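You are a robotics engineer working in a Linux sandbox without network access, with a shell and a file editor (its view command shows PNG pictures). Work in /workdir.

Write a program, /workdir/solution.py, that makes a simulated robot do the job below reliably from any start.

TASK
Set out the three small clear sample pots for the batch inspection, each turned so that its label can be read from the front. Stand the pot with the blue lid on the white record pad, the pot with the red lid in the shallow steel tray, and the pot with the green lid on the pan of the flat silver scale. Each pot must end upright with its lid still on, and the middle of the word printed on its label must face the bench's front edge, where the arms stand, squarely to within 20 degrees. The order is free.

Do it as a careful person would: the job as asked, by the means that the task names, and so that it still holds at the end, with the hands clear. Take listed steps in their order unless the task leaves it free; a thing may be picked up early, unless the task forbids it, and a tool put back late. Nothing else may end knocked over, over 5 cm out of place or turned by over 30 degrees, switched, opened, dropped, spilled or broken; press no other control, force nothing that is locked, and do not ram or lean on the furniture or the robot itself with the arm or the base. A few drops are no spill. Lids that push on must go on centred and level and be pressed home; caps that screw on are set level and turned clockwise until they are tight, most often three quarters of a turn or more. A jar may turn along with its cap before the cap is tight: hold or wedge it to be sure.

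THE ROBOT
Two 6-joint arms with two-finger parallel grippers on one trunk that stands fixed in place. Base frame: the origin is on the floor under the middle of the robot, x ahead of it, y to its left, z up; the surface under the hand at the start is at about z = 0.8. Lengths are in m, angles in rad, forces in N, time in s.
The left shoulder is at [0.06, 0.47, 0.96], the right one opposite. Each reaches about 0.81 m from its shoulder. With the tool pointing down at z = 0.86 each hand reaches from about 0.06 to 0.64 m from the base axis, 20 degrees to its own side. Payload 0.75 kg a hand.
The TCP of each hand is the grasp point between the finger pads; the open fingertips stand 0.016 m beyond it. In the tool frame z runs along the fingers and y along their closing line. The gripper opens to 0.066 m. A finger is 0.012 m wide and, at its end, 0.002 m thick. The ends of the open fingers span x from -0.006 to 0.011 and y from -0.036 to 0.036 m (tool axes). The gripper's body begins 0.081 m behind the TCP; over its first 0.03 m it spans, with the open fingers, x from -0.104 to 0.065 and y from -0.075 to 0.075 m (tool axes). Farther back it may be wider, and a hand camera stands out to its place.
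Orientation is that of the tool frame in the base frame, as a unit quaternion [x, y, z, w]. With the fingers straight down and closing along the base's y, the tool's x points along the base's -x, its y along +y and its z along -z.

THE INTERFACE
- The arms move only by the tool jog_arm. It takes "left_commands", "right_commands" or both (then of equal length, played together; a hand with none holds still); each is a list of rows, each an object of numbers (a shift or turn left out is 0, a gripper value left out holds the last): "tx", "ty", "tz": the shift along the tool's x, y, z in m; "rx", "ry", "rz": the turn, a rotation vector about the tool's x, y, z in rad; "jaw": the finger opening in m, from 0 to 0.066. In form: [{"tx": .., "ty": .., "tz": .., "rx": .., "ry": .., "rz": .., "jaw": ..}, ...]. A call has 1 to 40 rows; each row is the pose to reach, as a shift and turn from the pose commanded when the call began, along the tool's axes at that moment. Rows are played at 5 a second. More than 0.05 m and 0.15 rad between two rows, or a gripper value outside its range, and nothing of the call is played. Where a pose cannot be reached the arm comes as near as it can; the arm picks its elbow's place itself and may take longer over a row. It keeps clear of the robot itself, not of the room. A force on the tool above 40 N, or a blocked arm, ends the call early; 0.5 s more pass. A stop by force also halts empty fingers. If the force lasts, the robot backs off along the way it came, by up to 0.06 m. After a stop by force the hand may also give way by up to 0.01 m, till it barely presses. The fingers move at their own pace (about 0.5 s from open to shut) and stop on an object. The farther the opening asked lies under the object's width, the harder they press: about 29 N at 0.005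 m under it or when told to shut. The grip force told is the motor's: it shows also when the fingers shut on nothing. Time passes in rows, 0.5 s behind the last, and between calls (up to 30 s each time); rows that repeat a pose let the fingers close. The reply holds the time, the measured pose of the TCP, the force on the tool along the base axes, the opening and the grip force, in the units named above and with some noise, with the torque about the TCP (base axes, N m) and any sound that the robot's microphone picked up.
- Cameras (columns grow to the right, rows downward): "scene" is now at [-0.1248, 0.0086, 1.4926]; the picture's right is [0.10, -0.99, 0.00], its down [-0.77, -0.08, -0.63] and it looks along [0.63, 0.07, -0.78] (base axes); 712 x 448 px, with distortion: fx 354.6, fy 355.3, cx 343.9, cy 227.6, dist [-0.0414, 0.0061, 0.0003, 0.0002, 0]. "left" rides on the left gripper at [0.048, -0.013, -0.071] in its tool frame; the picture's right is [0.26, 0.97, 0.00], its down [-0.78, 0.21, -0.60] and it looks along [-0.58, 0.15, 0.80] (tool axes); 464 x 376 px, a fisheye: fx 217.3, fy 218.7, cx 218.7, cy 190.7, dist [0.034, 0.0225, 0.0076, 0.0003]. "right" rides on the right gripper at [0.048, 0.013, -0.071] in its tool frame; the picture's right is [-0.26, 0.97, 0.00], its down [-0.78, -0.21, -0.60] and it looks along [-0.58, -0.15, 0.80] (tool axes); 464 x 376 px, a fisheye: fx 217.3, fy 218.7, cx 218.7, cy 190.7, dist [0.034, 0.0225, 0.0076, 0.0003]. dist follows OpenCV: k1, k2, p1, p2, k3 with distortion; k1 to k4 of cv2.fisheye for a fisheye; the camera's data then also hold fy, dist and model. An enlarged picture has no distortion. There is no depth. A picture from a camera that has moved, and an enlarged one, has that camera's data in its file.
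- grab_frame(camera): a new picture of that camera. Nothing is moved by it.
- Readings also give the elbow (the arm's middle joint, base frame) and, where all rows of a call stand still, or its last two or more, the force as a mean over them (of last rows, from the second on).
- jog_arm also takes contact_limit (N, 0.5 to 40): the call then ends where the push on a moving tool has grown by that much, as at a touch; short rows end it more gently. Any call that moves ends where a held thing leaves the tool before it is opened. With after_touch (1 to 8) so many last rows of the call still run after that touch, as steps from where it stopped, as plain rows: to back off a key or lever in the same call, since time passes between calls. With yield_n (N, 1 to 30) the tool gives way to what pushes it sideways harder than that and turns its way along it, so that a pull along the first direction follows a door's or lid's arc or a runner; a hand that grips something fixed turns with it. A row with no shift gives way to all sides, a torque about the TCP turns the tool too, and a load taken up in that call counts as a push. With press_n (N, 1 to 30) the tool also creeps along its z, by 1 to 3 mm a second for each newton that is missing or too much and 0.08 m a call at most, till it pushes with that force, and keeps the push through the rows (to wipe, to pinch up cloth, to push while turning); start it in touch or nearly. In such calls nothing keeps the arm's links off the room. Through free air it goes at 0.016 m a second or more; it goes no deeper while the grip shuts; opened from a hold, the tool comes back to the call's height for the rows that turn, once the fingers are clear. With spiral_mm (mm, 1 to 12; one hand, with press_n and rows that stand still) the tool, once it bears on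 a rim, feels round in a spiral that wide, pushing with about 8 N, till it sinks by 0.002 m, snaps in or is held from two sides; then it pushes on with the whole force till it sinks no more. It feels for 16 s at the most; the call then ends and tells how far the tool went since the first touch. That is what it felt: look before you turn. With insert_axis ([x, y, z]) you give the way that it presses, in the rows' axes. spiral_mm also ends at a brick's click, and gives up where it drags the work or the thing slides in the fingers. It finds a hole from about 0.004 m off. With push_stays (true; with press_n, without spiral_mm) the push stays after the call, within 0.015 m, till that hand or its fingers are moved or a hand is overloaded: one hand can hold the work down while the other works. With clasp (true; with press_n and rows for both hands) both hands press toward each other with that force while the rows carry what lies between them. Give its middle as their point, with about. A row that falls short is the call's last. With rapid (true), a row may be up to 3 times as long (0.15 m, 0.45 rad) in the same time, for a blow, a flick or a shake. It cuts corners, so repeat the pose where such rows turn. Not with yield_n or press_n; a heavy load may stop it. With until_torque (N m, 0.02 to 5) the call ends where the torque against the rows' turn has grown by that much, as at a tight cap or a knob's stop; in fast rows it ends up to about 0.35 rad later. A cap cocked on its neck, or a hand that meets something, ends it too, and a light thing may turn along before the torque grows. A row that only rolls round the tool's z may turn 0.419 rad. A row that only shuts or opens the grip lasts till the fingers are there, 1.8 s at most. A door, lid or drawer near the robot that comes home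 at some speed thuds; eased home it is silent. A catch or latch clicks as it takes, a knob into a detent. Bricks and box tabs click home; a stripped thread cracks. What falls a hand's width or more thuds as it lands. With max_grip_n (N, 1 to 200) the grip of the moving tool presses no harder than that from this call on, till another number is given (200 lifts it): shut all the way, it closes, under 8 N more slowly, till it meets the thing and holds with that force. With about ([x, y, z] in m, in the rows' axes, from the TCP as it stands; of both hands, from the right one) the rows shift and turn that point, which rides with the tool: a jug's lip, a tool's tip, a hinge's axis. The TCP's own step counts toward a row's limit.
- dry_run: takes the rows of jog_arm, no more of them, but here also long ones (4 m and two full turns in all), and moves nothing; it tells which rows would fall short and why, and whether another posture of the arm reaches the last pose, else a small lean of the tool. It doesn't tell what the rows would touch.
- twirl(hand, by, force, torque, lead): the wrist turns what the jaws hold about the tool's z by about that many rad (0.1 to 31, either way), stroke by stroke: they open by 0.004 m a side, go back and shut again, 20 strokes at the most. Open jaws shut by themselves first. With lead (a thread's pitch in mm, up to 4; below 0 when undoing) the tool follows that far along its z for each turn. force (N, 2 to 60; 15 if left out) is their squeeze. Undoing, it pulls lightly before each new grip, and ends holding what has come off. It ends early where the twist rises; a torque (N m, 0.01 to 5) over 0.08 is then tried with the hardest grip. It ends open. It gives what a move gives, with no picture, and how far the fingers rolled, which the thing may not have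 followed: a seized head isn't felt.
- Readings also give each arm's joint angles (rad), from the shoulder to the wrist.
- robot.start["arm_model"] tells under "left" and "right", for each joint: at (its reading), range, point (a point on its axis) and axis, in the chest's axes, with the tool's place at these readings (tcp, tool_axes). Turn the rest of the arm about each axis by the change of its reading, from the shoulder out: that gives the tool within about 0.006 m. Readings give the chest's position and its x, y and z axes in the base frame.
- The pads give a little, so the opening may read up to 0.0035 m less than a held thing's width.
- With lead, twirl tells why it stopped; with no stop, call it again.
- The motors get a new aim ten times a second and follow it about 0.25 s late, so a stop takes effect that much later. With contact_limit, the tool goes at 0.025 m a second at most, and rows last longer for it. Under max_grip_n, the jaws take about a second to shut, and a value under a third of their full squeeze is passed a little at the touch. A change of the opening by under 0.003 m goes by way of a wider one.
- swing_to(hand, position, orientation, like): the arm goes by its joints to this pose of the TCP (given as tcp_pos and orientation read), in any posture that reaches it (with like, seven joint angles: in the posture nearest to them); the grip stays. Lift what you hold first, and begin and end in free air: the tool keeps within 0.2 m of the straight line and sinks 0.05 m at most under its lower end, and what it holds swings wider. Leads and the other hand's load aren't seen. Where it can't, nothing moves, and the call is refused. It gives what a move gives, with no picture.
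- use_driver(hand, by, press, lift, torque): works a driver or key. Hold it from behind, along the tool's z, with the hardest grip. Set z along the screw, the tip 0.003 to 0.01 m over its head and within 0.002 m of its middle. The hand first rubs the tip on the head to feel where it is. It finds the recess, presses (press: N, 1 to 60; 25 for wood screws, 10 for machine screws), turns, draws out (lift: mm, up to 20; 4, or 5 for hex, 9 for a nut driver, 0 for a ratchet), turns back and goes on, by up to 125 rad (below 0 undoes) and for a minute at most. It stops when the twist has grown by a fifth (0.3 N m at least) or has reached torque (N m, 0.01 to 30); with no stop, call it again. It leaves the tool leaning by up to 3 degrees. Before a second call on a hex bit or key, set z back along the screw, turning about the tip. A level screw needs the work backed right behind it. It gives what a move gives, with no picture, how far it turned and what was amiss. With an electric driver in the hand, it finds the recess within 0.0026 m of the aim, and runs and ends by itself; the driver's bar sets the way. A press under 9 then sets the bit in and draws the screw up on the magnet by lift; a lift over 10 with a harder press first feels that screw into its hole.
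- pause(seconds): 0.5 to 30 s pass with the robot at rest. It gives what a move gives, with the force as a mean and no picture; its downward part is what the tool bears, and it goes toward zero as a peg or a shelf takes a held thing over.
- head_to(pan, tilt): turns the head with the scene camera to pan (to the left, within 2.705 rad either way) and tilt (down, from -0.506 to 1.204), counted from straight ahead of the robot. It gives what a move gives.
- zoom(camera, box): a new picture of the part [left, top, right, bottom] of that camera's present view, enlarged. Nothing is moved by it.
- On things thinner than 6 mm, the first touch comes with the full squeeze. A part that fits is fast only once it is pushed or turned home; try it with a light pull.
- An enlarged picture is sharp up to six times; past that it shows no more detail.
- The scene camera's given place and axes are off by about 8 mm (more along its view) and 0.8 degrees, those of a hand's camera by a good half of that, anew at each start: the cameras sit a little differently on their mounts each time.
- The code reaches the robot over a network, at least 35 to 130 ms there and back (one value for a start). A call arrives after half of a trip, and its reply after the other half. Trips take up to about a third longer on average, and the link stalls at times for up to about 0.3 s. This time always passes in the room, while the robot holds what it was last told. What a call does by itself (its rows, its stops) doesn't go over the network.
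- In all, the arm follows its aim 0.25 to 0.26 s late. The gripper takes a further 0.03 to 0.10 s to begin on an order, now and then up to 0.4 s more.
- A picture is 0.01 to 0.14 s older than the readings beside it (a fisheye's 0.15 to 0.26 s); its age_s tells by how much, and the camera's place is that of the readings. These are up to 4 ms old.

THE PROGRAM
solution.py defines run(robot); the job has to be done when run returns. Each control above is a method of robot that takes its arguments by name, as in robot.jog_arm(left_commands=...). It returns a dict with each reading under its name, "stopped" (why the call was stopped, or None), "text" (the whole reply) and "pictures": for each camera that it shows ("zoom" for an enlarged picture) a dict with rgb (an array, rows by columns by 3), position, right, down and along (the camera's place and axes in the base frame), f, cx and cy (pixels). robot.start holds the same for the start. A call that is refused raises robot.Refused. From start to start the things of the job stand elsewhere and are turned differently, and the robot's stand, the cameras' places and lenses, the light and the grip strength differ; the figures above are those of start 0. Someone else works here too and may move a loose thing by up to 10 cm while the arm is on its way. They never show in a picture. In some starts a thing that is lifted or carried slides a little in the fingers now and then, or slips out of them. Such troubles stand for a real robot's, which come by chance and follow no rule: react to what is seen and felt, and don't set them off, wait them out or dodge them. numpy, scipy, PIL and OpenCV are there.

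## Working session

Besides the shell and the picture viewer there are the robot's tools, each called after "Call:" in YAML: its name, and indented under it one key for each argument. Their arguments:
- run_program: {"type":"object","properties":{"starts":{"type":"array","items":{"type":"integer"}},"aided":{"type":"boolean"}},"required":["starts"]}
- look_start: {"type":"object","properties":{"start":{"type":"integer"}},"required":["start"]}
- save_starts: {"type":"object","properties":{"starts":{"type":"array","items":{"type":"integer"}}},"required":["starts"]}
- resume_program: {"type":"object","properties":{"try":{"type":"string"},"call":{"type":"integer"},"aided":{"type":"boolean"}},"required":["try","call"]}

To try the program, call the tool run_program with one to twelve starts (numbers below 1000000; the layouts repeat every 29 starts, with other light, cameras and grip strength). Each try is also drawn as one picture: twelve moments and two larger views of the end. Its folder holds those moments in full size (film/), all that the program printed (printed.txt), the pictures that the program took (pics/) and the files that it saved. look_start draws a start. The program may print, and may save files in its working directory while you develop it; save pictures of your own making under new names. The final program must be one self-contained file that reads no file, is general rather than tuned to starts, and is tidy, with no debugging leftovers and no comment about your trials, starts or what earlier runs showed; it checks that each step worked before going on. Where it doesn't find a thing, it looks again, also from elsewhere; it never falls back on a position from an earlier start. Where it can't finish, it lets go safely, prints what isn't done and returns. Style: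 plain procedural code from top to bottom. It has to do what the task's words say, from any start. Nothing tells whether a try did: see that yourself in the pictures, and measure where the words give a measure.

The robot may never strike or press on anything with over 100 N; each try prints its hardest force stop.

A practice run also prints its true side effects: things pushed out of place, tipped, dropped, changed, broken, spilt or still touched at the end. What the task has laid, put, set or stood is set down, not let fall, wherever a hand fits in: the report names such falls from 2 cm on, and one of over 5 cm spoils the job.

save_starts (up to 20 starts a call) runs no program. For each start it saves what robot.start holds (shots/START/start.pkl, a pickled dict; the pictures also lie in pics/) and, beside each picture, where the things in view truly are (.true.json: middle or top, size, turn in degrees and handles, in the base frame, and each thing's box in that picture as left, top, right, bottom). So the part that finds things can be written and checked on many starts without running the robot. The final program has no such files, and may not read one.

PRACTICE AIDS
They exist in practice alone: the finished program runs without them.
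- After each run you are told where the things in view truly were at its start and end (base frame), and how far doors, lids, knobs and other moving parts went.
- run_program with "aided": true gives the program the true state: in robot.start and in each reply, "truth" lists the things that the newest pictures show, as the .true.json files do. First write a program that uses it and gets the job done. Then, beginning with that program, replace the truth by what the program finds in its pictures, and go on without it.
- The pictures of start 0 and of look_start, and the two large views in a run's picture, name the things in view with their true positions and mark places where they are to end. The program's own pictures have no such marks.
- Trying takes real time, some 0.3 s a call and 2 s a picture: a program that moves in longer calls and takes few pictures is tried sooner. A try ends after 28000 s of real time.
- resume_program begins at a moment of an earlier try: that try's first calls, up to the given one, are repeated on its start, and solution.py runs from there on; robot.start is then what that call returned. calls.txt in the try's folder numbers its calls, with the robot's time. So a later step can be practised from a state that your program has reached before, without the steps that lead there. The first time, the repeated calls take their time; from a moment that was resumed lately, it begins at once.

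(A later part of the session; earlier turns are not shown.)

```bash
cd /workdir; sed -n 1,480p solution.py
```

```text
"""Stand three sample pots on their places, each with the word on its label facing the bench's front edge.

The head's camera finds the pots, the words and the places. A hand takes a pot by its lid, guided by its own
camera, turns it on a low way to its place and sets it down by touch. After each pot the head looks round
again, and whatever is not right yet is taken up once more.
"""
import itertools

import cv2
import numpy as np
from scipy.spatial.transform import Rotation

UP = np.array([0.0, 0.0, 1.0])
BENCH_Z = 0.8

# The pots. Depths are counted down from the top of the lid.
POT_HEIGHT, POT_RADIUS = 0.086, 0.030
LID_RADIUS, LID_DEPTH = 0.0253, 0.020
STRIPE_DEPTH, STRIPE_WIDTH, STRIPE_HALF_ANGLE = 0.0368, 0.0075, np.radians(120)
WORD_DEPTHS = (0.047, 0.060)
WORD_HALF_ANGLE = {"blue": np.radians(69), "red": np.radians(69), "green": np.radians(33)}
CHANNEL = {"red": 0, "green": 1, "blue": 2}


# ---------------------------------------------------------------- geometry and pictures

def unit(v):
    return v / (np.linalg.norm(v, axis=-1, keepdims=True) + 1e-12)


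def wrap(angle):
    return (angle + np.pi) % (2 * np.pi) - np.pi


def heading(angle):
    return np.stack([np.cos(angle), np.sin(angle), np.zeros_like(angle)], -1)


def bearing(v):
    return np.arctan2(v[..., 1], v[..., 0])


def project(pic, points):
    """Pixel places of points given in the base frame."""
    d = points - pic["position"]
    x, y, z = d @ pic["right"], d @ pic["down"], d @ pic["along"]
    k = pic.get("dist", np.zeros(4))
    if pic.get("model") == "fisheye":
        r = np.hypot(x, y) + 1e-9
        t = np.arctan2(r, z)
        scale = t * np.polyval([k[3], k[2], k[1], k[0], 1], t * t) / r
    else:
        z = np.maximum(z, 1e-3)
        scale = np.polyval([k[1], k[0], 1], (x * x + y * y) / (z * z)) / z
    return np.stack([pic["cx"] + pic["f"] * x * scale,
                     pic["cy"] + pic.get("fy", pic["f"]) * y * scale], -1)


def pixels(image, uv):
    """Values of an image at sub-pixel places; zero outside it."""
    flat = uv.reshape(-1, 2).astype(np.float32)
    padded = np.pad(flat, ((0, -len(flat) % 1024), (0, 0))).reshape(-1, 1024, 2)
    values = cv2.remap(image, padded, None, cv2.INTER_LINEAR)
    return values.reshape((-1,) + image.shape[2:])[:len(flat)].reshape(uv.shape[:-1] + image.shape[2:])


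def blur(image, sigma):
    return cv2.GaussianBlur(image, (0, 0), sigma)


def grey(pic):
    return pic["rgb"].astype(np.float32).mean(2)


def colour_map(pic, colour, most=1.0):
    """How much each pixel has of a lid's colour once the colour cast is taken out; from 1 on it is clear."""
    rgb = blur(pic["rgb"].astype(np.float32), 0.7)
    some = rgb[::4, ::4].reshape(-1, 3)
    some = some[(some.min(1) > 50) & (some.max(1) < 245) & (some.min(1) > 0.55 * some.max(1))]
    if len(some) > 50:
        rgb = rgb / np.median(some / some.mean(1, keepdims=True), axis=0)
    own, rest = rgb[..., CHANNEL[colour]], np.delete(rgb, CHANNEL[colour], axis=2)
    purity = (own - rest.max(2)) / (own + 25)
    return np.clip((purity - 0.05) / 0.17, 0, most).astype(np.float32)


def across(pic, image, outlines, gap):
    """Image values a few pixels inside and outside of outlines (..., points, 3)."""
    uv = project(pic, outlines)
    normal = unit(np.gradient(uv, axis=-2))[..., ::-1] * [gap, -gap]
    return pixels(image, uv + normal), pixels(image, uv - normal)


def climb(score, start, axes, step, finest=0.0002):
    """Coarse-to-fine search for the point with the best score(points, step)."""
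    offsets = np.array(list(itertools.product(range(-2, 3), repeat=len(axes)))) @ np.array(axes)
    best = np.array(start, float)
    while True:
        values = score(best + offsets * step, step)
        best = best + offsets[values.argmax()] * step
        if step <= finest:
            return best, float(values.max())
        step *= 0.65


# ---------------------------------------------------------------- finding pots, words and fingers

def lid_outline(pic, tops):
    """Outline of an upright lid as this camera sees it, for each middle of its top."""
    to_camera = pic["position"] - tops
    limb = np.arccos(np.minimum(1, LID_RADIUS / (np.hypot(*to_camera.T[:2]) + 1e-9)))[:, None]
    far, side, near = np.linspace(0, 1, 26), np.linspace(0, 1, 5)[1:-1], np.linspace(0, 1, 16)
    angles = np.hstack([limb + far * 2 * (np.pi - limb), -limb + 0 * side,
                        limb * (2 * near - 1), limb + 0 * side])
    depths = LID_DEPTH * np.r_[0 * far, side, 1 + 0 * near, side[::-1]]
    rim = LID_RADIUS * heading(bearing(to_camera)[:, None] + angles)
    return tops[:, None] + rim - depths[:, None] * UP


def label_points(tops, angles, depth):
    """Points on the walls of pots with these tops, at these bearings and this depth."""
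    return tops[..., None, :] + POT_RADIUS * heading(angles) - depth * UP


def fit_pot(pic, colour, guess, reach, near_view=False):
    """Find an upright pot within reach of a guess of its lid's top. Gives the top and a score from 0 to 1.

    A near view also measures the height; a far one takes it as known.
    """
    per_metre = pic["f"] / np.linalg.norm(guess - pic["position"])
    slit = cv2.getStructuringElement(cv2.MORPH_ELLIPSE, (2 * int(0.002 * per_metre) + 1,) * 2)
    tint = cv2.morphologyEx(colour_map(pic, colour, most=2.0), cv2.MORPH_CLOSE, slit)
    layers = np.dstack([tint, np.log(blur(grey(pic), 0.7) + 10)])

    def score(tops, step):
        gap = max(1.5, 0.9 * max(step, 0.0005) * per_metre)
        inside, outside = across(pic, layers, lid_outline(pic, tops), gap)
        shade = np.tanh(3 * np.abs(inside[..., 1] - outside[..., 1]))
        alike = np.minimum(outside[..., 0] / np.maximum(inside[..., 0], 1), 1)
        return (np.minimum(inside[..., 0], 1) * (1 - alike * (1 - 0.6 * shade))).mean(1)

    span = np.arange(-reach, reach + 1e-6, 0.004)
    heights = (-0.016, 0, 0.016) if near_view else (0,)
    tops = guess + np.stack(np.meshgrid(span, span, heights), -1).reshape(-1, 3)
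    tops = tops[pixels(cv2.erode(tint, np.ones((5, 5))), project(pic, tops - 0.004 * UP)) > 0.5]
    if not len(tops):
        return guess, 0.0
    coarse = score(tops, 0.004)
    fits = []
    for _ in range(3):
        start = tops[coarse.argmax()]
        coarse[np.linalg.norm(tops - start, axis=1) < 0.02] = -1
        view = unit(start - pic["position"])
        side = unit(np.cross(view, pic["down"]))
        axes = [side, np.cross(view, side), 2.5 * view] if near_view else np.eye(3)[:2]
        fits.append(climb(score, start, axes, 0.002))
    return max(fits, key=lambda fit: fit[1])


def fit_stripe(pic, colour, guess, reach):
    """Find a pot whose lid is hidden by the coloured stripe on its label. Gives its top and a score from 0 to 1."""
    tint = colour_map(pic, colour)
    angles = bearing(pic["position"] - guess) + np.radians(np.linspace(-80, 80, 41))

    def score(tops, step):
        half = STRIPE_WIDTH / 2
        above, upper, lower, below = (pixels(tint, project(pic, label_points(tops, angles, STRIPE_DEPTH + d)))
                                      for d in (-half - 0.002, -half + 0.002, half - 0.002, half + 0.002))
        return ((1 - above) * upper * lower * (1 - below)).mean(1)

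    span = np.arange(-reach, reach + 1e-6, 0.0015)
    tops = guess + np.stack(np.meshgrid(span, span, 0), -1).reshape(-1, 3)
    values = score(tops, 0)
    return tops[values >= 0.95 * values.max()].mean(0), float(values.max())


def finger_outline(gap):
    """The edges of both fingertips as a hand's camera sees them, in tool axes: (edges, points, 3)."""
    front = np.array([0.0085, gap / 2, 0.016])
    back = front - [0.012, 0, 0]
    along = np.linspace(0.1, 0.9, 8)[:, None]
    one = np.array([front + [0, 0.002, 0] + (1 - along) * 0.028 * [0.182, 0.443, -1],
                    front + along * (back - front),
                    back + along * 0.033 * [-0.274, 0.093, -1]])
    return np.vstack([one, one[:, ::-1] * [1, -1, 1]])


def fit_fingers(pic, tcp, axes, gap):
    """By how much the fingers seem shifted in a hand's picture (tool axes), and a score from 0 to 1."""
    light = np.log(blur(grey(pic), 0.7) + 40)
    outline = finger_outline(gap)

    def score(shifts, step):
        points = tcp + (outline + shifts[:, None, None]) @ axes.T
        inside, outside = across(pic, light, points, max(1.5, 2200 * step))
        return np.tanh(outside - inside).mean((1, 2))

    view = unit((tcp - pic["position"]) @ axes)
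    side = unit(np.cross(view, [1, 0, 0]))
    return climb(score, np.zeros(3), [side, np.cross(view, side), 1.5 * view], 0.004)


def fit_label(pic, colour, top):
    """The bearing that the middle of a standing pot's word faces, and the share of the label that disagrees."""
    angles = bearing(pic["position"] - top) + np.radians(np.arange(-72, 72.1, 0.5))

    def row(image, depth):
        return pixels(image, project(pic, label_points(top, angles, depth)))

    light = blur(grey(pic), 0.7)
    tint = colour_map(pic, colour)
    stripe = np.maximum(row(tint, STRIPE_DEPTH - 0.0015), row(tint, STRIPE_DEPTH + 0.0015)) > 0.8
    if not stripe.any():
        return 0.0, 1.0
    column = np.array([row(light, depth) for depth in np.linspace(*WORD_DEPTHS, 14)])
    paper = np.max([row(light, depth) for depth in (0.043, 0.045, 0.063, 0.065)], axis=0)
    ink = (column.min(0) < 0.55 * paper) & stripe
    word = cv2.morphologyEx(np.pad(ink, 12).astype(np.uint8)[None], cv2.MORPH_CLOSE, np.ones((1, 21)))[0, 12:-12] > 0
    middles = np.radians(np.arange(0, 360, 0.5))
    off = np.abs(wrap(angles - middles[:, None]))
    wrong = 0.5 * ((off < STRIPE_HALF_ANGLE) != stripe).mean(1) + ((off < WORD_HALF_ANGLE[colour]) != word).mean(1)
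    return bearing(heading(middles[wrong <= wrong.min() + 0.004]).mean(0)), float(wrong.min())


# ---------------------------------------------------------------- finding the places

def box_lines(half_u, half_v, corner=0.0, middle=(0.0, 0.0)):
    """The four sides of a rectangle as strokes, stopping short of its corners."""
    u, v = middle
    return ([(u - half_u + corner, v + s * half_v, u + half_u - corner, v + s * half_v) for s in (-1, 1)]
            + [(u + s * half_u, v - half_v + corner, u + s * half_u, v + half_v - corner) for s in (-1, 1)])


# The three places, drawn in their own axes as strokes (u0, v0, u1, v1): "edges" show as edges or fine
# lines, "dark" as dark bands, and "blank" as neither. "level" is the height at which the strokes lie,
# "floor" that on which a pot stands, at "spot", and "room" is how far from there it may stand. "half" is
# half the size of the place and "least" the lowest score of a match that counts as found.
PLACES = {
    "tray": dict(
        level=0.009, floor=0.003, spot=(0.0, 0.0), room=(0.040, 0.014), half=(0.085, 0.055), least=0.4,
        edges=box_lines(0.083, 0.053, 0.008),
        dark=box_lines(0.083, 0.053, 0.005),
        blank=box_lines(0.058, 0.028) + box_lines(0.108, 0.078)),
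    "scale": dict(
        level=0.017, floor=0.018, spot=(0.0, 0.018), room=(0.030, 0.030), half=(0.085, 0.110), least=0.3,
        edges=box_lines(0.084, 0.109, 0.015) + box_lines(0.030, 0.0115, middle=(0.0, -0.0835)),
        dark=box_lines(0.005, 0.005, middle=(0.055, -0.084)) + [(-0.020, 0.090, 0.020, 0.090)],
        blank=box_lines(0.062, 0.060, middle=(0.0, 0.008))),
    "pad": dict(
        level=0.007, floor=0.008, spot=(0.0, 0.0), room=(0.035, 0.016), half=(0.074, 0.0525), least=0.25,
        edges=box_lines(0.074, 0.0525) + [(-0.065, v, 0.065, v) for v in (0.016, 0.003, -0.011, -0.024)],
        dark=[(-0.063, 0.040, 0.042, 0.040), (-0.065, 0.021, -0.026, 0.021), (-0.065, -0.018, -0.030, -0.018)],
        blank=[(-0.065, -0.039, 0.065, -0.039), (0.060, 0.026, 0.060, 0.044)] + box_lines(0.092, 0.070)),
}
CELL = 0.0025


def own_axes(turn):
    """The two level axes of a thing that is turned so, as rows."""
    return heading(turn + np.array([0, np.pi / 2]))[:, :2]


def covered(pic, solids):
    """The picture with these solids, each given by its corner points, painted black."""
    rgb = np.array(pic["rgb"])
    for points in solids:
        cv2.fillConvexPoly(rgb, cv2.convexHull(np.clip(project(pic, points), -9999, 9999).astype(np.int32)), (0, 0, 0))
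    return dict(pic, rgb=rgb)


def pot_solid(top):
    ring = top + POT_RADIUS * heading(np.linspace(0, 2 * np.pi, 16))
    return np.vstack([ring, ring - POT_HEIGHT * UP])


def place_solid(name, middle, turn):
    corners = middle + np.array([[1, 1], [1, -1], [-1, -1], [-1, 1]]) * PLACES[name]["half"] @ own_axes(turn)
    return np.c_[corners, np.full(4, BENCH_Z + PLACES[name]["level"])]


def bench_features(pic, low, high, z):
    """The bench from above as cells of (edge direction, twice over; darkness; edge strength), and which are in view."""
    counts = np.round((np.array(high) - low) / CELL).astype(int) + 1
    xs, ys = (low[k] + CELL * (np.arange(2 * counts[k]) - 0.5) / 2 for k in (0, 1))
    points = np.stack(np.broadcast_arrays(xs[:, None], ys[None], z), -1)
    uv = project(pic, points)
    spread = np.linalg.norm(np.diff(uv, axis=1), axis=2).mean()
    view = pixels(blur(grey(pic), max(0.4, 0.4 * spread)), uv)
    light = np.log(blur(view, 0.6) + 20)
    black = view < 0.36 * np.percentile(view[view > 0], 70)
    hidden = cv2.dilate(cv2.morphologyEx(black.astype(np.uint8), cv2.MORPH_OPEN, np.ones((9, 9))), np.ones((7, 7)))
    dx, dy = np.gradient(light)
    strength = 1 / (dx * dx + dy * dy + 0.015 ** 2)
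    disc = cv2.getStructuringElement(cv2.MORPH_ELLIPSE, (25, 25))
    dark = np.tanh(4 * cv2.morphologyEx(light, cv2.MORPH_BLACKHAT, disc))
    seen = (1 - hidden).astype(np.float32)
    layers = np.dstack([(dx * dx - dy * dy) * strength, 2 * dx * dy * strength, dark, (dx * dx + dy * dy) * strength])
    layers, seen = (blur(cv2.resize(image.astype(np.float32), tuple(counts[::-1]), interpolation=cv2.INTER_AREA), 0.7)
                    for image in (layers * seen[..., None], seen))
    return layers, seen


def place_template(place, turn, axis, radius):
    """What bench_features should show of a place's strokes along one of its axes, and how much each cell counts."""
    template = np.zeros((2 * radius + 1, 2 * radius + 1, 5), np.float32)
    normal = 2 * turn + np.pi * (1 - axis)
    values = {"edges": [np.cos(normal), np.sin(normal), 0, 0, 1],
              "dark": [0, 0, 1, 0, 1],
              "blank": [0, 0, -0.5, -0.4, 0]}
    for kind, value in values.items():
        for ends in np.reshape(place[kind], (-1, 2, 2)):
            if ends[0, axis] != ends[1, axis]:
                a, b = ends @ own_axes(turn) / CELL + radius
                cells = np.round(np.linspace(a, b, int(np.linalg.norm(b - a)) + 1)).astype(int)
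                np.add.at(template, tuple(cells.T), value)
    template /= template[..., 4].sum()
    return np.ascontiguousarray(template[..., :4]), np.ascontiguousarray(template[..., 4])


def fit_place(pic, name, low, high, turns=np.radians(np.arange(0, 360, 5))):
    """The best match of a place with its middle between two corners: middle, turn and score."""
    place = PLACES[name]
    radius = int(0.14 / CELL)
    features, seen = bench_features(pic, low - radius * CELL, high + radius * CELL, BENCH_Z + place["level"])
    best = (low, 0.0, -1.0)
    for turn in turns:
        match = 1
        for axis in (0, 1):
            template, weight = place_template(place, turn, axis, radius)
            share_seen = np.maximum(cv2.matchTemplate(seen, weight, cv2.TM_CCORR), 0.4)
            match *= np.sqrt(np.maximum(cv2.matchTemplate(features, template, cv2.TM_CCORR), 0) / np.sqrt(share_seen))
        if match.max() > best[2]:
            best = (low + CELL * np.array(np.unravel_index(match.argmax(), match.shape)), turn, float(match.max()))
    return best


def front_direction(pic):
    """The bearing that points squarely at the bench's front edge: the longest straight edge near the robot."""
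    low, high = np.array([0.12, -0.42]), np.array([0.40, 0.42])
    features = bench_features(pic, low, high, BENCH_Z)[0]
    xs, ys = np.arange(0.20, 0.32, CELL)[:, None], np.arange(low[1], high[1], CELL)

    def straightness(angle):
        cells = np.stack(np.broadcast_arrays(ys - low[1], xs - np.tan(angle) * ys - low[0]), -1) / CELL
        return (pixels(features, cells) @ [np.cos(2 * angle), np.sin(2 * angle), 0, 0]).mean(1).max()

    return np.pi + max(np.radians(np.arange(-15, 15.1, 0.5)), key=straightness)


def rack_points(pic):
    """Places on the bench that look blue, as the sample rack does."""
    points = np.stack(np.meshgrid(np.arange(0.2, 0.7, 0.01), np.arange(-0.45, 0.45, 0.01), BENCH_Z), -1).reshape(-1, 3)
    tint = cv2.erode(colour_map(pic, "blue"), np.ones((3, 3)))
    return points[pixels(tint, project(pic, points)) > 0.7]


# ---------------------------------------------------------------- arms

TIP = np.array([0.0025, 0.0, 0.016])  # the point between the fingertips, in tool axes
JAW_OPEN = 0.066


def tool_axes(azimuth, lean):
    """Tool axes with the fingers leaning from straight down toward an azimuth, closing level."""
    return Rotation.from_euler("ZY", [azimuth, np.pi - lean]).as_matrix()


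def turned(axis, angle):
    return Rotation.from_rotvec(np.asarray(axis) * angle).as_matrix()


def way_length(corners):
    return np.linalg.norm(np.diff(corners, axis=0), axis=1).sum()


def on_way(corners, share):
    """The point after this share of the way through these corners."""
    marks = np.r_[0, np.cumsum(np.linalg.norm(np.diff(corners, axis=0), axis=1) + 1e-9)]
    return np.array([np.interp(share * marks[-1], marks, values) for values in np.transpose(corners)])


def make_arm(start, hand):
    """What is kept about an arm: its build, its last aim and how its camera seems shifted."""
    model = start["arm_model"][hand]
    points = np.array(model["point"] + [model["tcp"]])[[1, 3, 5, 7]]
    arm = dict(hand=hand, shoulder=points[0] + start["chest position"],
               lengths=np.linalg.norm(np.diff(points, axis=0), axis=1),
               usual=start[hand + "_joint angles"], aim=None, mount=np.zeros(3), mount_score=0.0)
    read(arm, start)
    return arm


def read(arm, reply):
    """Note where the fingertips are after a call, and how they grip."""
    hand = arm["hand"]
    arm["axes"] = Rotation.from_quat(reply[hand + "_orientation"]).as_matrix()
    arm["tip"] = reply[hand + "_tcp_pos"] + arm["axes"] @ TIP
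    arm["gap"], arm["squeeze"] = reply[hand + "_finger_gap"], reply[hand + "_grasp_force"]


def angle_between(a, b, opposite):
    """The angle between two sides of a triangle."""
    return np.arccos(np.clip((a ** 2 + b ** 2 - opposite ** 2) / (2 * a * b), -1, 1))


def posture(arm, tip, axes):
    """The elbow-up posture that reaches a pose."""
    upper, fore, last = arm["lengths"]
    wrist = tip - axes @ (TIP + [0, 0, last]) - arm["shoulder"]
    span = np.linalg.norm(wrist)
    out = heading(bearing(wrist))
    rise = np.arcsin(wrist[2] / span) + angle_between(upper, span, fore)
    opening = angle_between(upper, fore, span)
    elbow = upper * (np.cos(rise) * out + np.sin(rise) * UP)
    hinge, forearm = np.cross(out, UP), unit(wrist - elbow)
    wrist_hinge = unit(np.cross(axes[:, 2], forearm))
    return dict(span=span, out=wrist @ out, hinge=hinge, elbow=arm["shoulder"] + elbow,
                angles=np.array([rise, opening]),
                bend=np.arccos(np.clip(forearm @ axes[:, 2], -1, 1)),
                twist=np.arccos(np.clip(hinge @ wrist_hinge, -1, 1)),
                roll=np.arctan2(wrist_hinge @ axes[:, 0], -wrist_hinge @ axes[:, 1]))


def lag_band(pose):
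    """How far shoulder and elbow stay below their aim: least (while they sink) and most (while they rise)."""
    return np.array([0.003, 0.0]), np.array([0.097 * pose["out"], 0.016])


def raised(arm, tip, axes, lag):
    """The pose that results if shoulder and elbow rise by these two angles."""
    pose = posture(arm, tip, axes)
    for pivot, angle in ((pose["elbow"], lag[1]), (arm["shoulder"], lag[0])):
        turn = turned(pose["hinge"], angle)
        tip, axes = pivot + turn @ (tip - pivot), turn @ axes
    return tip, axes


def present_aim(arm):
    """The pose (tip, axes) that the arm was last told; where that is unknown, it is reckoned from the usual lag."""
    if arm["aim"] is None:
        usual_lag = np.mean(lag_band(posture(arm, arm["tip"], arm["axes"])), 0)
        arm["aim"] = raised(arm, arm["tip"], arm["axes"], usual_lag)
    return arm["aim"]


def present_lag(arm):
    """The angles by which shoulder and elbow now stay below their aim."""
    return posture(arm, *present_aim(arm))["angles"] - posture(arm, arm["tip"], arm["axes"])["angles"]


def play(robot, arm, aims, jaw=None):
    """Play aims (tip, axes) as rows. Tells whether all were played."""
    for first in range(0, len(aims), 40):
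        part = aims[first:first + 40]
        tip0, axes0 = present_aim(arm)
        rows = []
        for tip, axes in part:
            shift = axes0.T @ ((tip - axes @ TIP) - (tip0 - axes0 @ TIP))
            turn = Rotation.from_matrix(axes0.T @ axes).as_rotvec()
            rows.append(dict(zip(("tx", "ty", "tz", "rx", "ry", "rz"), map(float, np.r_[shift, turn]))))
            if jaw is not None:
                rows[-1]["jaw"] = float(jaw)
        try:
            reply = robot.jog_arm(**{arm["hand"] + "_commands": rows})
        except robot.Refused:
            return False
        read(arm, reply)
        arm["aim"] = None if reply["stopped"] else part[-1]
        if reply["stopped"]:
            return False
    return True


def move(robot, arm, tips, axes=None, pace=0.02):
    """Take the fingertips through these points while the tool turns to these axes. Tells whether it went through.

    The rows lead the wanted path by the angles that shoulder and elbow will lag behind.
    """
    lag = present_lag(arm)
    tip0, axes0 = arm["tip"], arm["axes"]
```

```bash
cd /workdir; sed -n 480,960p solution.py
```

```text
    tip0, axes0 = arm["tip"], arm["axes"]
    led_tip, led_axes = raised(arm, tip0, axes0, lag)
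    rest_shift, rest_turn = arm["aim"][0] - led_tip, arm["aim"][1] @ led_axes.T
    corners = np.vstack([tip0, tips])
    turn = np.zeros(3) if axes is None else Rotation.from_matrix(axes @ axes0.T).as_rotvec()
    count = int(max(1.5 * way_length(corners) / pace, 1.5 * np.linalg.norm(turn) / 0.09, 1)) + 1
    pose = posture(arm, tip0, axes0)
    least, most = lag_band(pose)
    excess = np.maximum(lag - most, 0)
    aims = []
    for k in range(1, count + 1):
        share = (k / count) ** 2 * (3 - 2 * k / count)
        tip, now = on_way(corners, share), turned(turn, share) @ axes0
        before, pose = pose, posture(arm, tip, now)
        least, most = lag_band(pose)
        change = np.clip(8 * (pose["angles"] - before["angles"]), -0.03, 0.03)
        lag = np.clip(lag + change, np.minimum(least, lag), most + excess)
        tip, now = raised(arm, tip, now, lag)
        aims.append((tip + rest_shift, rest_turn @ now))
    return play(robot, arm, aims + aims[-1:])


def set_jaw(robot, arm, jaw):
    return play(robot, arm, [present_aim(arm)] * 5, jaw)


def swing(robot, arm, tip, axes):
    """Go to a pose through free air, by the joints or else in a straight line. Tells whether it went through."""
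    try:
        reply = robot.swing_to(hand=arm["hand"], position=list(map(float, tip - axes @ TIP)),
                               orientation=list(map(float, Rotation.from_matrix(axes).as_quat())), like=arm["usual"])
    except robot.Refused:
        return move(robot, arm, [tip], axes)
    read(arm, reply)
    arm["aim"] = None if reply["stopped"] else (tip, axes)
    return not reply["stopped"]


# ---------------------------------------------------------------- looking round

GOALS = {"blue": "pad", "red": "tray", "green": "scale"}
WORK_LOW, WORK_HIGH = np.array([0.18, -0.48]), np.array([0.72, 0.48])
HEAD_POSES = [(0.0, 0.87), (0.35, 1.0), (-0.35, 1.0), (0.0, 0.75)]
LID_SEEN, STRIPE_SEEN, LABEL_READ = 0.45, 0.2, 0.15
SQUARE_ENOUGH = np.radians(10)
OFF_PLACE, TURNED = "does not stand well on its place", "does not show its word to the front"


def zoom(robot, view, low, high, height):
    """An enlarged picture from the head of the bench between two corners, up to this height over it."""
    corners = itertools.product(*zip(np.r_[low, BENCH_Z], np.r_[high, BENCH_Z + height]))
    uv = project(view, np.array(list(corners)))
    size = view["rgb"].shape[1::-1]
    start = np.clip(uv.min(0), 0, np.subtract(size, 20))
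    box = np.r_[start, np.clip(uv.max(0), start + 20, size)]
    return dict(robot.zoom(camera="scene", box=[int(b) for b in box])["pictures"]["zoom"], position=view["position"])


def head_view(robot, pose, head_error):
    """Turn the head and take its picture, with the camera's given place put right."""
    robot.head_to(pan=pose[0], tilt=pose[1])
    view = robot.grab_frame(camera="scene")["pictures"]["scene"]
    return dict(view, position=view["position"] + head_error)


def find_lids(wide):
    """The tops of the lids that show in a picture of the whole work area."""
    middle = np.r_[(WORK_LOW + WORK_HIGH) / 2, BENCH_Z + POT_HEIGHT]
    lids = {colour: fit_pot(wide, colour, middle, 0.45) for colour in GOALS}
    return {colour: top for colour, (top, score) in lids.items() if score >= LID_SEEN}


def close_look(robot, view, colour, top):
    """A pot filling the picture: that picture, the lid's top with the height that its size tells, and the score."""
    pic = zoom(robot, view, top[:2] - 0.04, top[:2] + 0.04, top[2] - BENCH_Z)
    return (pic, *fit_pot(pic, colour, top, 0.03, near_view=True))


def measure_head_error(robot):
    """How far along its view the head's camera really is from its given place, told by the size of the lids."""
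    view = head_view(robot, HEAD_POSES[0], np.zeros(3))
    lids = find_lids(zoom(robot, view, WORK_LOW, WORK_HIGH, 0.05))
    looks = [close_look(robot, view, colour, top) for colour, top in lids.items()]
    heights = [top[2] for _, top, score in looks if score >= LID_SEEN]
    too_low = BENCH_Z + POT_HEIGHT - np.median(heights) if heights else 0.0
    return np.asarray(view["along"]) * too_low / view["along"][2]


def inside_place(place, point):
    """Where a point lies in a place's own axes."""
    return own_axes(place[1]) @ (point[:2] - place[0])


def pot_spot(name, place):
    """The middle of the lid's top of a pot that stands where it should."""
    middle, turn = place
    return np.r_[middle + PLACES[name]["spot"] @ own_axes(turn), BENCH_Z + PLACES[name]["floor"] + POT_HEIGHT]


def follow_place(robot, view, name, place, solids, half_hidden=False):
    """Find a place (middle, turn) again in a close view, also if it has been moved. None if it is not there."""
    least = PLACES[name]["least"]
    for look in range(3):
        middle, turn = place
        pic = covered(zoom(robot, view, middle - 0.15, middle + 0.15, 0.0), solids)
        kept = fit_place(pic, name, middle - 0.0075, middle + 0.0075, turn + np.radians(np.arange(-4, 4.1, 2)))
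        moved = fit_place(pic, name, middle - 0.11, middle + 0.11)
        if half_hidden and look == 0 and moved[2] < 1.25 * kept[2] and kept[2] >= 0.5 * least:
            return place
        best = moved if moved[2] > 1.15 * kept[2] else kept
        place = best[:2]
        if np.abs(place[0] - middle).max() < 0.02:
            return place if best[2] >= least else None
    return None


def find_place(robot, view, wide, name, solids):
    """Search the whole bench for a place; each likely match is checked in a close view."""
    passed_over = []
    for _ in range(3):
        likely = fit_place(covered(wide, solids + passed_over), name, WORK_LOW, WORK_HIGH - [0.08, 0])[:2]
        place = follow_place(robot, view, name, likely, solids)
        if place:
            return place
        passed_over.append(place_solid(name, *likely))
    return None


def inspect_pot(robot, view, colour, top, places):
    """The top of a pot's lid and the bearing of its word (None if unreadable). None if no upright pot is there."""
    pic, top, score = close_look(robot, view, colour, top)
    if score < LID_SEEN:
        return None
    word, wrong = fit_label(pic, colour, top)

    def standing_on(floor):
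        eye = view["position"]
        return eye + (top - eye) * (BENCH_Z + floor + POT_HEIGHT - eye[2]) / (top[2] - eye[2])

    floors = [PLACES[name]["floor"] for name, place in places.items()
              if (np.abs(inside_place(place, standing_on(PLACES[name]["floor"]))) < PLACES[name]["half"]).all()]
    return dict(top=standing_on(max(floors, default=0.0)), word=word if wrong < LABEL_READ else None)


def look_round(robot, view, places_before):
    """All that the head sees of the job in one view."""
    wide = zoom(robot, view, WORK_LOW, WORK_HIGH, 0.05)
    lids = find_lids(wide)
    solids = [pot_solid(top) for top in lids.values()]
    rack = rack_points(covered(wide, solids))
    places = {}
    for name in PLACES:
        place = name in places_before and follow_place(robot, view, name, places_before[name], solids)
        place = place or find_place(robot, view, wide, name, solids)
        if place:
            places[name] = place
            solids.append(place_solid(name, *place))
    pots = {colour: inspect_pot(robot, view, colour, top, places) for colour, top in lids.items()}
    return dict(view=view, front=front_direction(wide), rack=rack, places=places,
                pots={colour: pot for colour, pot in pots.items() if pot})


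def survey(robot, head_error, places_before):
    """Look round; if a pot, a word or a place is missing, look again from other poses and keep the best view."""
    best = (-1, None, None)
    for pose in HEAD_POSES:
        scene = look_round(robot, head_view(robot, pose, head_error), places_before)
        found = len(scene["places"]) + sum(1 + (pot["word"] is not None) for pot in scene["pots"].values())
        if found == len(PLACES) + 2 * len(GOALS):
            return scene
        if found > best[0]:
            best = (found, scene, pose)
    robot.head_to(pan=best[2][0], tilt=best[2][1])
    return best[1]


def fault(scene, colour):
    """What is still wrong with this pot, or None."""
    name = GOALS[colour]
    pot, place = scene["pots"].get(colour), scene["places"].get(name)
    if not pot:
        return "is not seen standing upright"
    if not place:
        return f"has no place: the {name} is not seen"
    if (np.abs(inside_place(place, pot["top"]) - PLACES[name]["spot"]) > PLACES[name]["room"]).any():
        return OFF_PLACE
    if pot["word"] is None:
        return "has a word that cannot be read"
    if abs(wrap(pot["word"] - scene["front"])) > SQUARE_ENOUGH:
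        return TURNED
    return None


# ---------------------------------------------------------------- planning

GRIP_DEPTH = 0.0155  # of the fingertips under the lid's top
CARRY = 0.036  # of a carried pot over the bench: above every rim, yet no great height to fall from
HOVER = 0.055
# The hand as balls (x, y, z, radius) in tool axes: fingers, finger rail and camera.
HAND_BALLS = np.array([(x, side * y, z, r) for side in (-1, 1) for x, y, z, r in (
    (0.002, 0.034, 0.012, 0.006), (0.0, 0.040, -0.012, 0.012), (0.0, 0.048, -0.045, 0.020),
    (0.0, 0.055, -0.095, 0.030), (0.0, 0.020, -0.095, 0.030), (0.048, 0.013, -0.071, 0.014))])


def reach_span(arm, tip, axes):
    """How far the wrist is from the shoulder in this pose; infinite if the arm cannot take it well."""
    pose = posture(arm, tip, axes)
    fine = 0.2 < pose["span"] < 0.585 and 0.35 < pose["bend"] < 2.0 and pose["twist"] < 1.9 and abs(pose["roll"]) < 2.7
    return pose["span"] if fine else np.inf


def clearance(tip, axes, tops, radius):
    """The least distance of the hand and the pot in it from upright cylinders with these tops."""
    if not len(tops):
        return np.inf
    balls = np.vstack([np.c_[tip + (HAND_BALLS[:, :3] - TIP) @ axes.T, HAND_BALLS[:, 3]],
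                       np.r_[tip[:2], BENCH_Z, POT_RADIUS]])
    apart = balls[:, None, :3] - tops
    beside, above = np.hypot(apart[..., 0], apart[..., 1]) - radius, apart[..., 2]
    return (np.hypot(np.maximum(beside, 0), np.maximum(above, 0)) - balls[:, 3:]).min()


def hiding(eye, tip, axes):
    """By how much the hand and wrist stand in the head's line of sight to the label of the pot that they hold."""
    label = tip + POT_RADIUS * heading(bearing(eye - tip)) - (STRIPE_DEPTH - GRIP_DEPTH) * UP
    bulk = tip + np.array([[-0.02, 0, -0.11], [-0.015, 0, -0.16], [0, 0, -0.21]]) @ axes.T
    return max(0.0, 0.068 - np.linalg.norm(np.cross(bulk - label, unit(eye - label)), axis=1).min())


def plan_route(arm, scene, colour, source, target, first, last, worst=np.inf):
    """A low way for the fingertips and the held pot round the other things: its cost and its one corner."""
    others = np.array([pot["top"] for other, pot in scene["pots"].items() if other != colour])
    rack = scene["rack"] + 0.07 * UP
    turn = Rotation.from_matrix(last @ first.T).as_rotvec()
    middle = (source + target) / 2
    sideways = heading(np.radians(np.arange(0, 360, 45)))
    detours = [middle + far * side for far in (0.05, 0.1, 0.16) for side in sideways]
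    best = (worst, None)
    for corner in [middle] + [corner for corner in detours if 0.22 < corner[0] < max(source[0], target[0]) + 0.02]:
        way = np.array([source, corner, target])
        cost = 3 * (way_length(way) - np.linalg.norm(target - source))
        if cost >= best[0]:
            continue
        for share in np.linspace(0, 1, 15):
            tip, axes = on_way(way, share), turned(turn, share) @ first
            room = clearance(tip, axes, others, POT_RADIUS)
            cost += 20 * max(0.025 - room, 0) + 10 * max(0.015 - clearance(tip, axes, rack, 0.0), 0)
            if room < 0.002 or cost >= best[0] or reach_span(arm, tip + CARRY * UP, axes) == np.inf:
                break
        else:
            best = (cost, corner)
    return best


def plan_transfer(arms, scene, colour):
    """Choose the hand and its axes at both ends, so that one grip gives the pot as much of its turn as it can."""
    pot = scene["pots"][colour]
    source = pot["top"] - GRIP_DEPTH * UP
    target = pot_spot(GOALS[colour], scene["places"][GOALS[colour]]) - GRIP_DEPTH * UP
    turn = 0.0 if pot["word"] is None else wrap(scene["front"] - pot["word"])
    grips = []
    leans, asides = np.radians(np.arange(10, 56, 5)), np.radians(np.arange(-120, 121, 15))
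    for arm, lean, aside in itertools.product(arms, leans, asides):
        azimuth = bearing(source - arm["shoulder"]) + aside
        first = tool_axes(azimuth, lean)
        at_source = max(reach_span(arm, source + rise * UP, first) for rise in (0, HOVER))
        for share in (1, 0.66, 0.33, 0) if at_source < np.inf else ():
            last = tool_axes(azimuth + share * turn, lean)
            span = max(at_source, *(reach_span(arm, target + rise * UP, last) for rise in (0, HOVER)))
            left_over = (1 - share) * abs(turn)
            cost = (abs(lean - 0.3) + 0.15 * aside ** 2 + 8 * max(0, span - 0.555) + left_over + 3 * (share < 1)
                    + 15 * hiding(scene["view"]["position"], target + CARRY * UP, last))
            grips.append((cost, arm, first, last))
    best = dict(cost=np.inf)
    for cost, arm, first, last in sorted(grips, key=lambda grip: grip[0]):
        if cost >= best["cost"]:
            break
        extra, corner = plan_route(arm, scene, colour, source, target, first, last, best["cost"] - cost)
        if corner is not None:
            best = dict(cost=cost + extra, colour=colour, arm=arm, first=first, last=last,
                        source=source, corner=corner, target=target)
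    return best if best["cost"] < np.inf else None


# ---------------------------------------------------------------- handling

TRIES = 6


def back_off(axes, height):
    """The shift backward along the fingers that raises them by about this much."""
    return -axes[:, 2] * height / max(-axes[2, 2], 0.6)


def holding(arm):
    return 0.01 < arm["gap"] < 0.06 and arm["squeeze"] > 3


def hand_look(robot, arm, colour, guess, reach):
    """The top of a lid as the hand's camera sees it, or None. Open fingers in view correct the camera's place."""
    pic = dict(robot.grab_frame(camera=arm["hand"])["pictures"][arm["hand"]])
    if arm["gap"] > 0.06:
        shift, score = fit_fingers(pic, arm["tip"] - arm["axes"] @ TIP, arm["axes"], arm["gap"])
        if score > arm["mount_score"]:
            arm["mount"], arm["mount_score"] = shift, score
    pic["position"] = pic["position"] - arm["axes"] @ arm["mount"]
    top, score = fit_pot(pic, colour, guess, reach, near_view=True)
    return top if score >= LID_SEEN else None


def lid_in_hand(robot, arm, colour):
    """From the fingertips to the top of the lid that they hold, or None if they hold none."""
    top = hand_look(robot, arm, colour, arm["tip"] + 0.6 * GRIP_DEPTH * UP, 0.016) if holding(arm) else None
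    return None if top is None else top - arm["tip"]


def approach(robot, plan, leeway):
    """Go over the pot. Gives its top as the hand sees it, or None if it is not within leeway of where it was."""
    arm, axes = plan["arm"], plan["first"]
    hover = plan["source"] + back_off(axes, HOVER)
    if not (swing(robot, arm, hover + [-0.03, 0, 0.08], axes) and move(robot, arm, [hover], axes)):
        return None
    expected = plan["source"] + GRIP_DEPTH * UP
    top = hand_look(robot, arm, plan["colour"], expected, 0.12)
    return top if top is not None and np.linalg.norm(top - expected) < leeway else None


def grip_lid(robot, plan, top):
    """Bring the fingers round the lid by the hand's camera and shut them. Tells whether they hold it."""
    arm, axes, colour = plan["arm"], plan["first"], plan["colour"]
    for height, tolerance in ((HOVER, 0.02), (GRIP_DEPTH + 0.01, 0.004), (0.0, 0.0025)):
        for _ in range(3):
            want = top - GRIP_DEPTH * UP + back_off(axes, height)
            if np.abs(want - arm["tip"]).max() < tolerance:
                break
            if not move(robot, arm, [want], axes, pace=0.012):
                return False
            before, top = top, hand_look(robot, arm, colour, top, 0.02)
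            if top is None or np.linalg.norm(top - before) > 0.015:
                return False
    if np.linalg.norm(top - GRIP_DEPTH * UP - arm["tip"]) > 0.007:
        return False
    return set_jaw(robot, arm, 0.0) and abs(arm["gap"] - 2 * LID_RADIUS) < 0.005


def touch_down(robot, arm, expected_z):
    """Lower the held pot in small steps till it bears the hand, which shows in the shoulder's lag.

    Tells whether it stands, still in the fingers.
    """
    if arm["tip"][2] > expected_z + 0.012:
        move(robot, arm, [np.r_[arm["tip"][:2], expected_z + 0.008]], pace=0.01)
    for _ in range(20):
        if not holding(arm) or present_lag(arm)[0] < -0.005:
            return holding(arm)
        tip, axes = present_aim(arm)
        if not play(robot, arm, [(tip - 0.004 * UP, axes)] * 2):
            return False
    return False


def let_go(robot, arm):
    """Take the pressure off a pot that stands, open the fingers and, once they are open, draw them back."""
    play(robot, arm, [raised(arm, arm["tip"], arm["axes"], np.array([0.008, 0.004]))] * 2)
    if any(set_jaw(robot, arm, JAW_OPEN) and arm["gap"] > 0.06 for _ in range(3)):
        move(robot, arm, [arm["tip"] + back_off(arm["axes"], HOVER)], pace=0.012)


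def clear_away(robot, arm):
    """Set down whatever the hand still holds and park it, open, beside the work. Tells whether it is parked."""
    parked = np.r_[arm["shoulder"][:2] + [0.19, 0], BENCH_Z + 0.27]
    for _ in range(10):
        if holding(arm):
            if touch_down(robot, arm, arm["tip"][2]):
                let_go(robot, arm)
        elif arm["tip"][2] < BENCH_Z + 0.18:
            move(robot, arm, [arm["tip"] + back_off(arm["axes"], 0.03), np.r_[arm["tip"][:2], BENCH_Z + 0.2]])
        elif np.linalg.norm(arm["tip"] - parked) > 0.05:
            swing(robot, arm, parked, tool_axes(0, 0))
        elif arm["gap"] < 0.06:
            set_jaw(robot, arm, JAW_OPEN)
        else:
            return True
    return False


def line_up(robot, scene, plan, shift):
    """Bring the held pot over its spot, seeing both from the head; shift leads from the arm's figures to the head's.

    Gives the height of the fingertips at which the pot should touch down, or None.
    """
    arm, colour, view = plan["arm"], plan["colour"], scene["view"]
    name = GOALS[colour]
    others = ([pot_solid(pot["top"]) for other, pot in scene["pots"].items() if other != colour]
              + [place_solid(other, *place) for other, place in scene["places"].items() if other != name])
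    for _ in range(5):
        lid = lid_in_hand(robot, arm, colour)
        if lid is None:
            return None
        top = arm["tip"] + lid + shift
        pic = zoom(robot, view, top[:2] - 0.08, top[:2] + 0.08, top[2] - BENCH_Z)
        seen, score = fit_stripe(pic, colour, top, 0.06)
        if score >= STRIPE_SEEN:
            shift, top = shift + seen - top, seen
        place = follow_place(robot, view, name, scene["places"][name], others + [pot_solid(top)], half_hidden=True)
        if not place:
            return None
        scene["places"][name] = place
        miss = pot_spot(name, place) - top
        if np.linalg.norm(miss[:2]) < 0.006:
            return arm["tip"][2] + miss[2]
        here = top - lid - CARRY * UP
        there = np.r_[here[:2] + miss[:2], here[2]]
        corner = plan_route(arm, scene, colour, here, there, plan["last"], plan["last"])[1]
        if corner is None:
            return None
        height = BENCH_Z + POT_HEIGHT + CARRY - lid[2] - shift[2]
        way = [np.r_[point[:2] - shift[:2], height] for point in (corner, there)]
        if not move(robot, arm, way, plan["last"], pace=0.012):
            return None
    return None


def transfer(robot, scene, plan, top):
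    """Take one pot to its place. After any surprise this ends early, at a point where the pot can be stood down."""
    arm, colour = plan["arm"], plan["colour"]
    if not grip_lid(robot, plan, top):
        return
    gripped, picked = lid_in_hand(robot, arm, colour), arm["tip"]
    if gripped is None:
        return
    shift = scene["pots"][colour]["top"] - (picked + gripped)
    level = BENCH_Z + POT_HEIGHT + CARRY - shift[2]
    if not move(robot, arm, [np.r_[picked[:2], level - gripped[2]]], pace=0.012):
        return
    lid = lid_in_hand(robot, arm, colour)
    if lid is None or lid[2] < 0.5 * GRIP_DEPTH:
        return
    start, corner, end = (np.r_[point[:2] - shift[:2] - lid[:2], level - lid[2]]
                          for point in (plan["source"], plan["corner"], plan["target"]))
    if move(robot, arm, [start, corner, end], plan["last"]):
        for second_time in (False, True):
            expected_z = line_up(robot, scene, plan, shift)
            if expected_z is None:
                break
            over = arm["tip"]
            if not touch_down(robot, arm, expected_z):
                return
            if second_time or arm["tip"][2] < expected_z + 0.012:
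                let_go(robot, arm)
                return
            move(robot, arm, [over], pace=0.012)
    if holding(arm):
        move(robot, arm, [corner, start], plan["first"])


def run(robot):
    arms = [make_arm(robot.start, hand) for hand in ("left", "right")]
    hands_clear = all([clear_away(robot, arm) for arm in arms])
    head_error = measure_head_error(robot)
    scene = survey(robot, head_error, {})
    tries = dict.fromkeys(GOALS, 0)
    while hands_clear:
        to_do = [colour for colour in GOALS if tries[colour] < TRIES and fault(scene, colour) in (OFF_PLACE, TURNED)]
        plan = next(filter(None, (plan_transfer(arms, scene, colour) for colour in to_do)), None)
        if not plan:
            break
        top = approach(robot, plan, leeway=0.04 + 0.02 * tries[plan["colour"]])
        if top is not None:
            head_error[:2] += top[:2] - plan["source"][:2]
            transfer(robot, scene, plan, top)
        tries[plan["colour"]] += 1
        hands_clear = clear_away(robot, plan["arm"])
        scene = survey(robot, head_error, scene["places"])
    if not hands_clear:
        print("Not done: a hand could not be moved clear of the work.")
    for colour in GOALS:
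        if fault(scene, colour):
            print(f"Not done: the pot with the {colour} lid {fault(scene, colour)}.")
```

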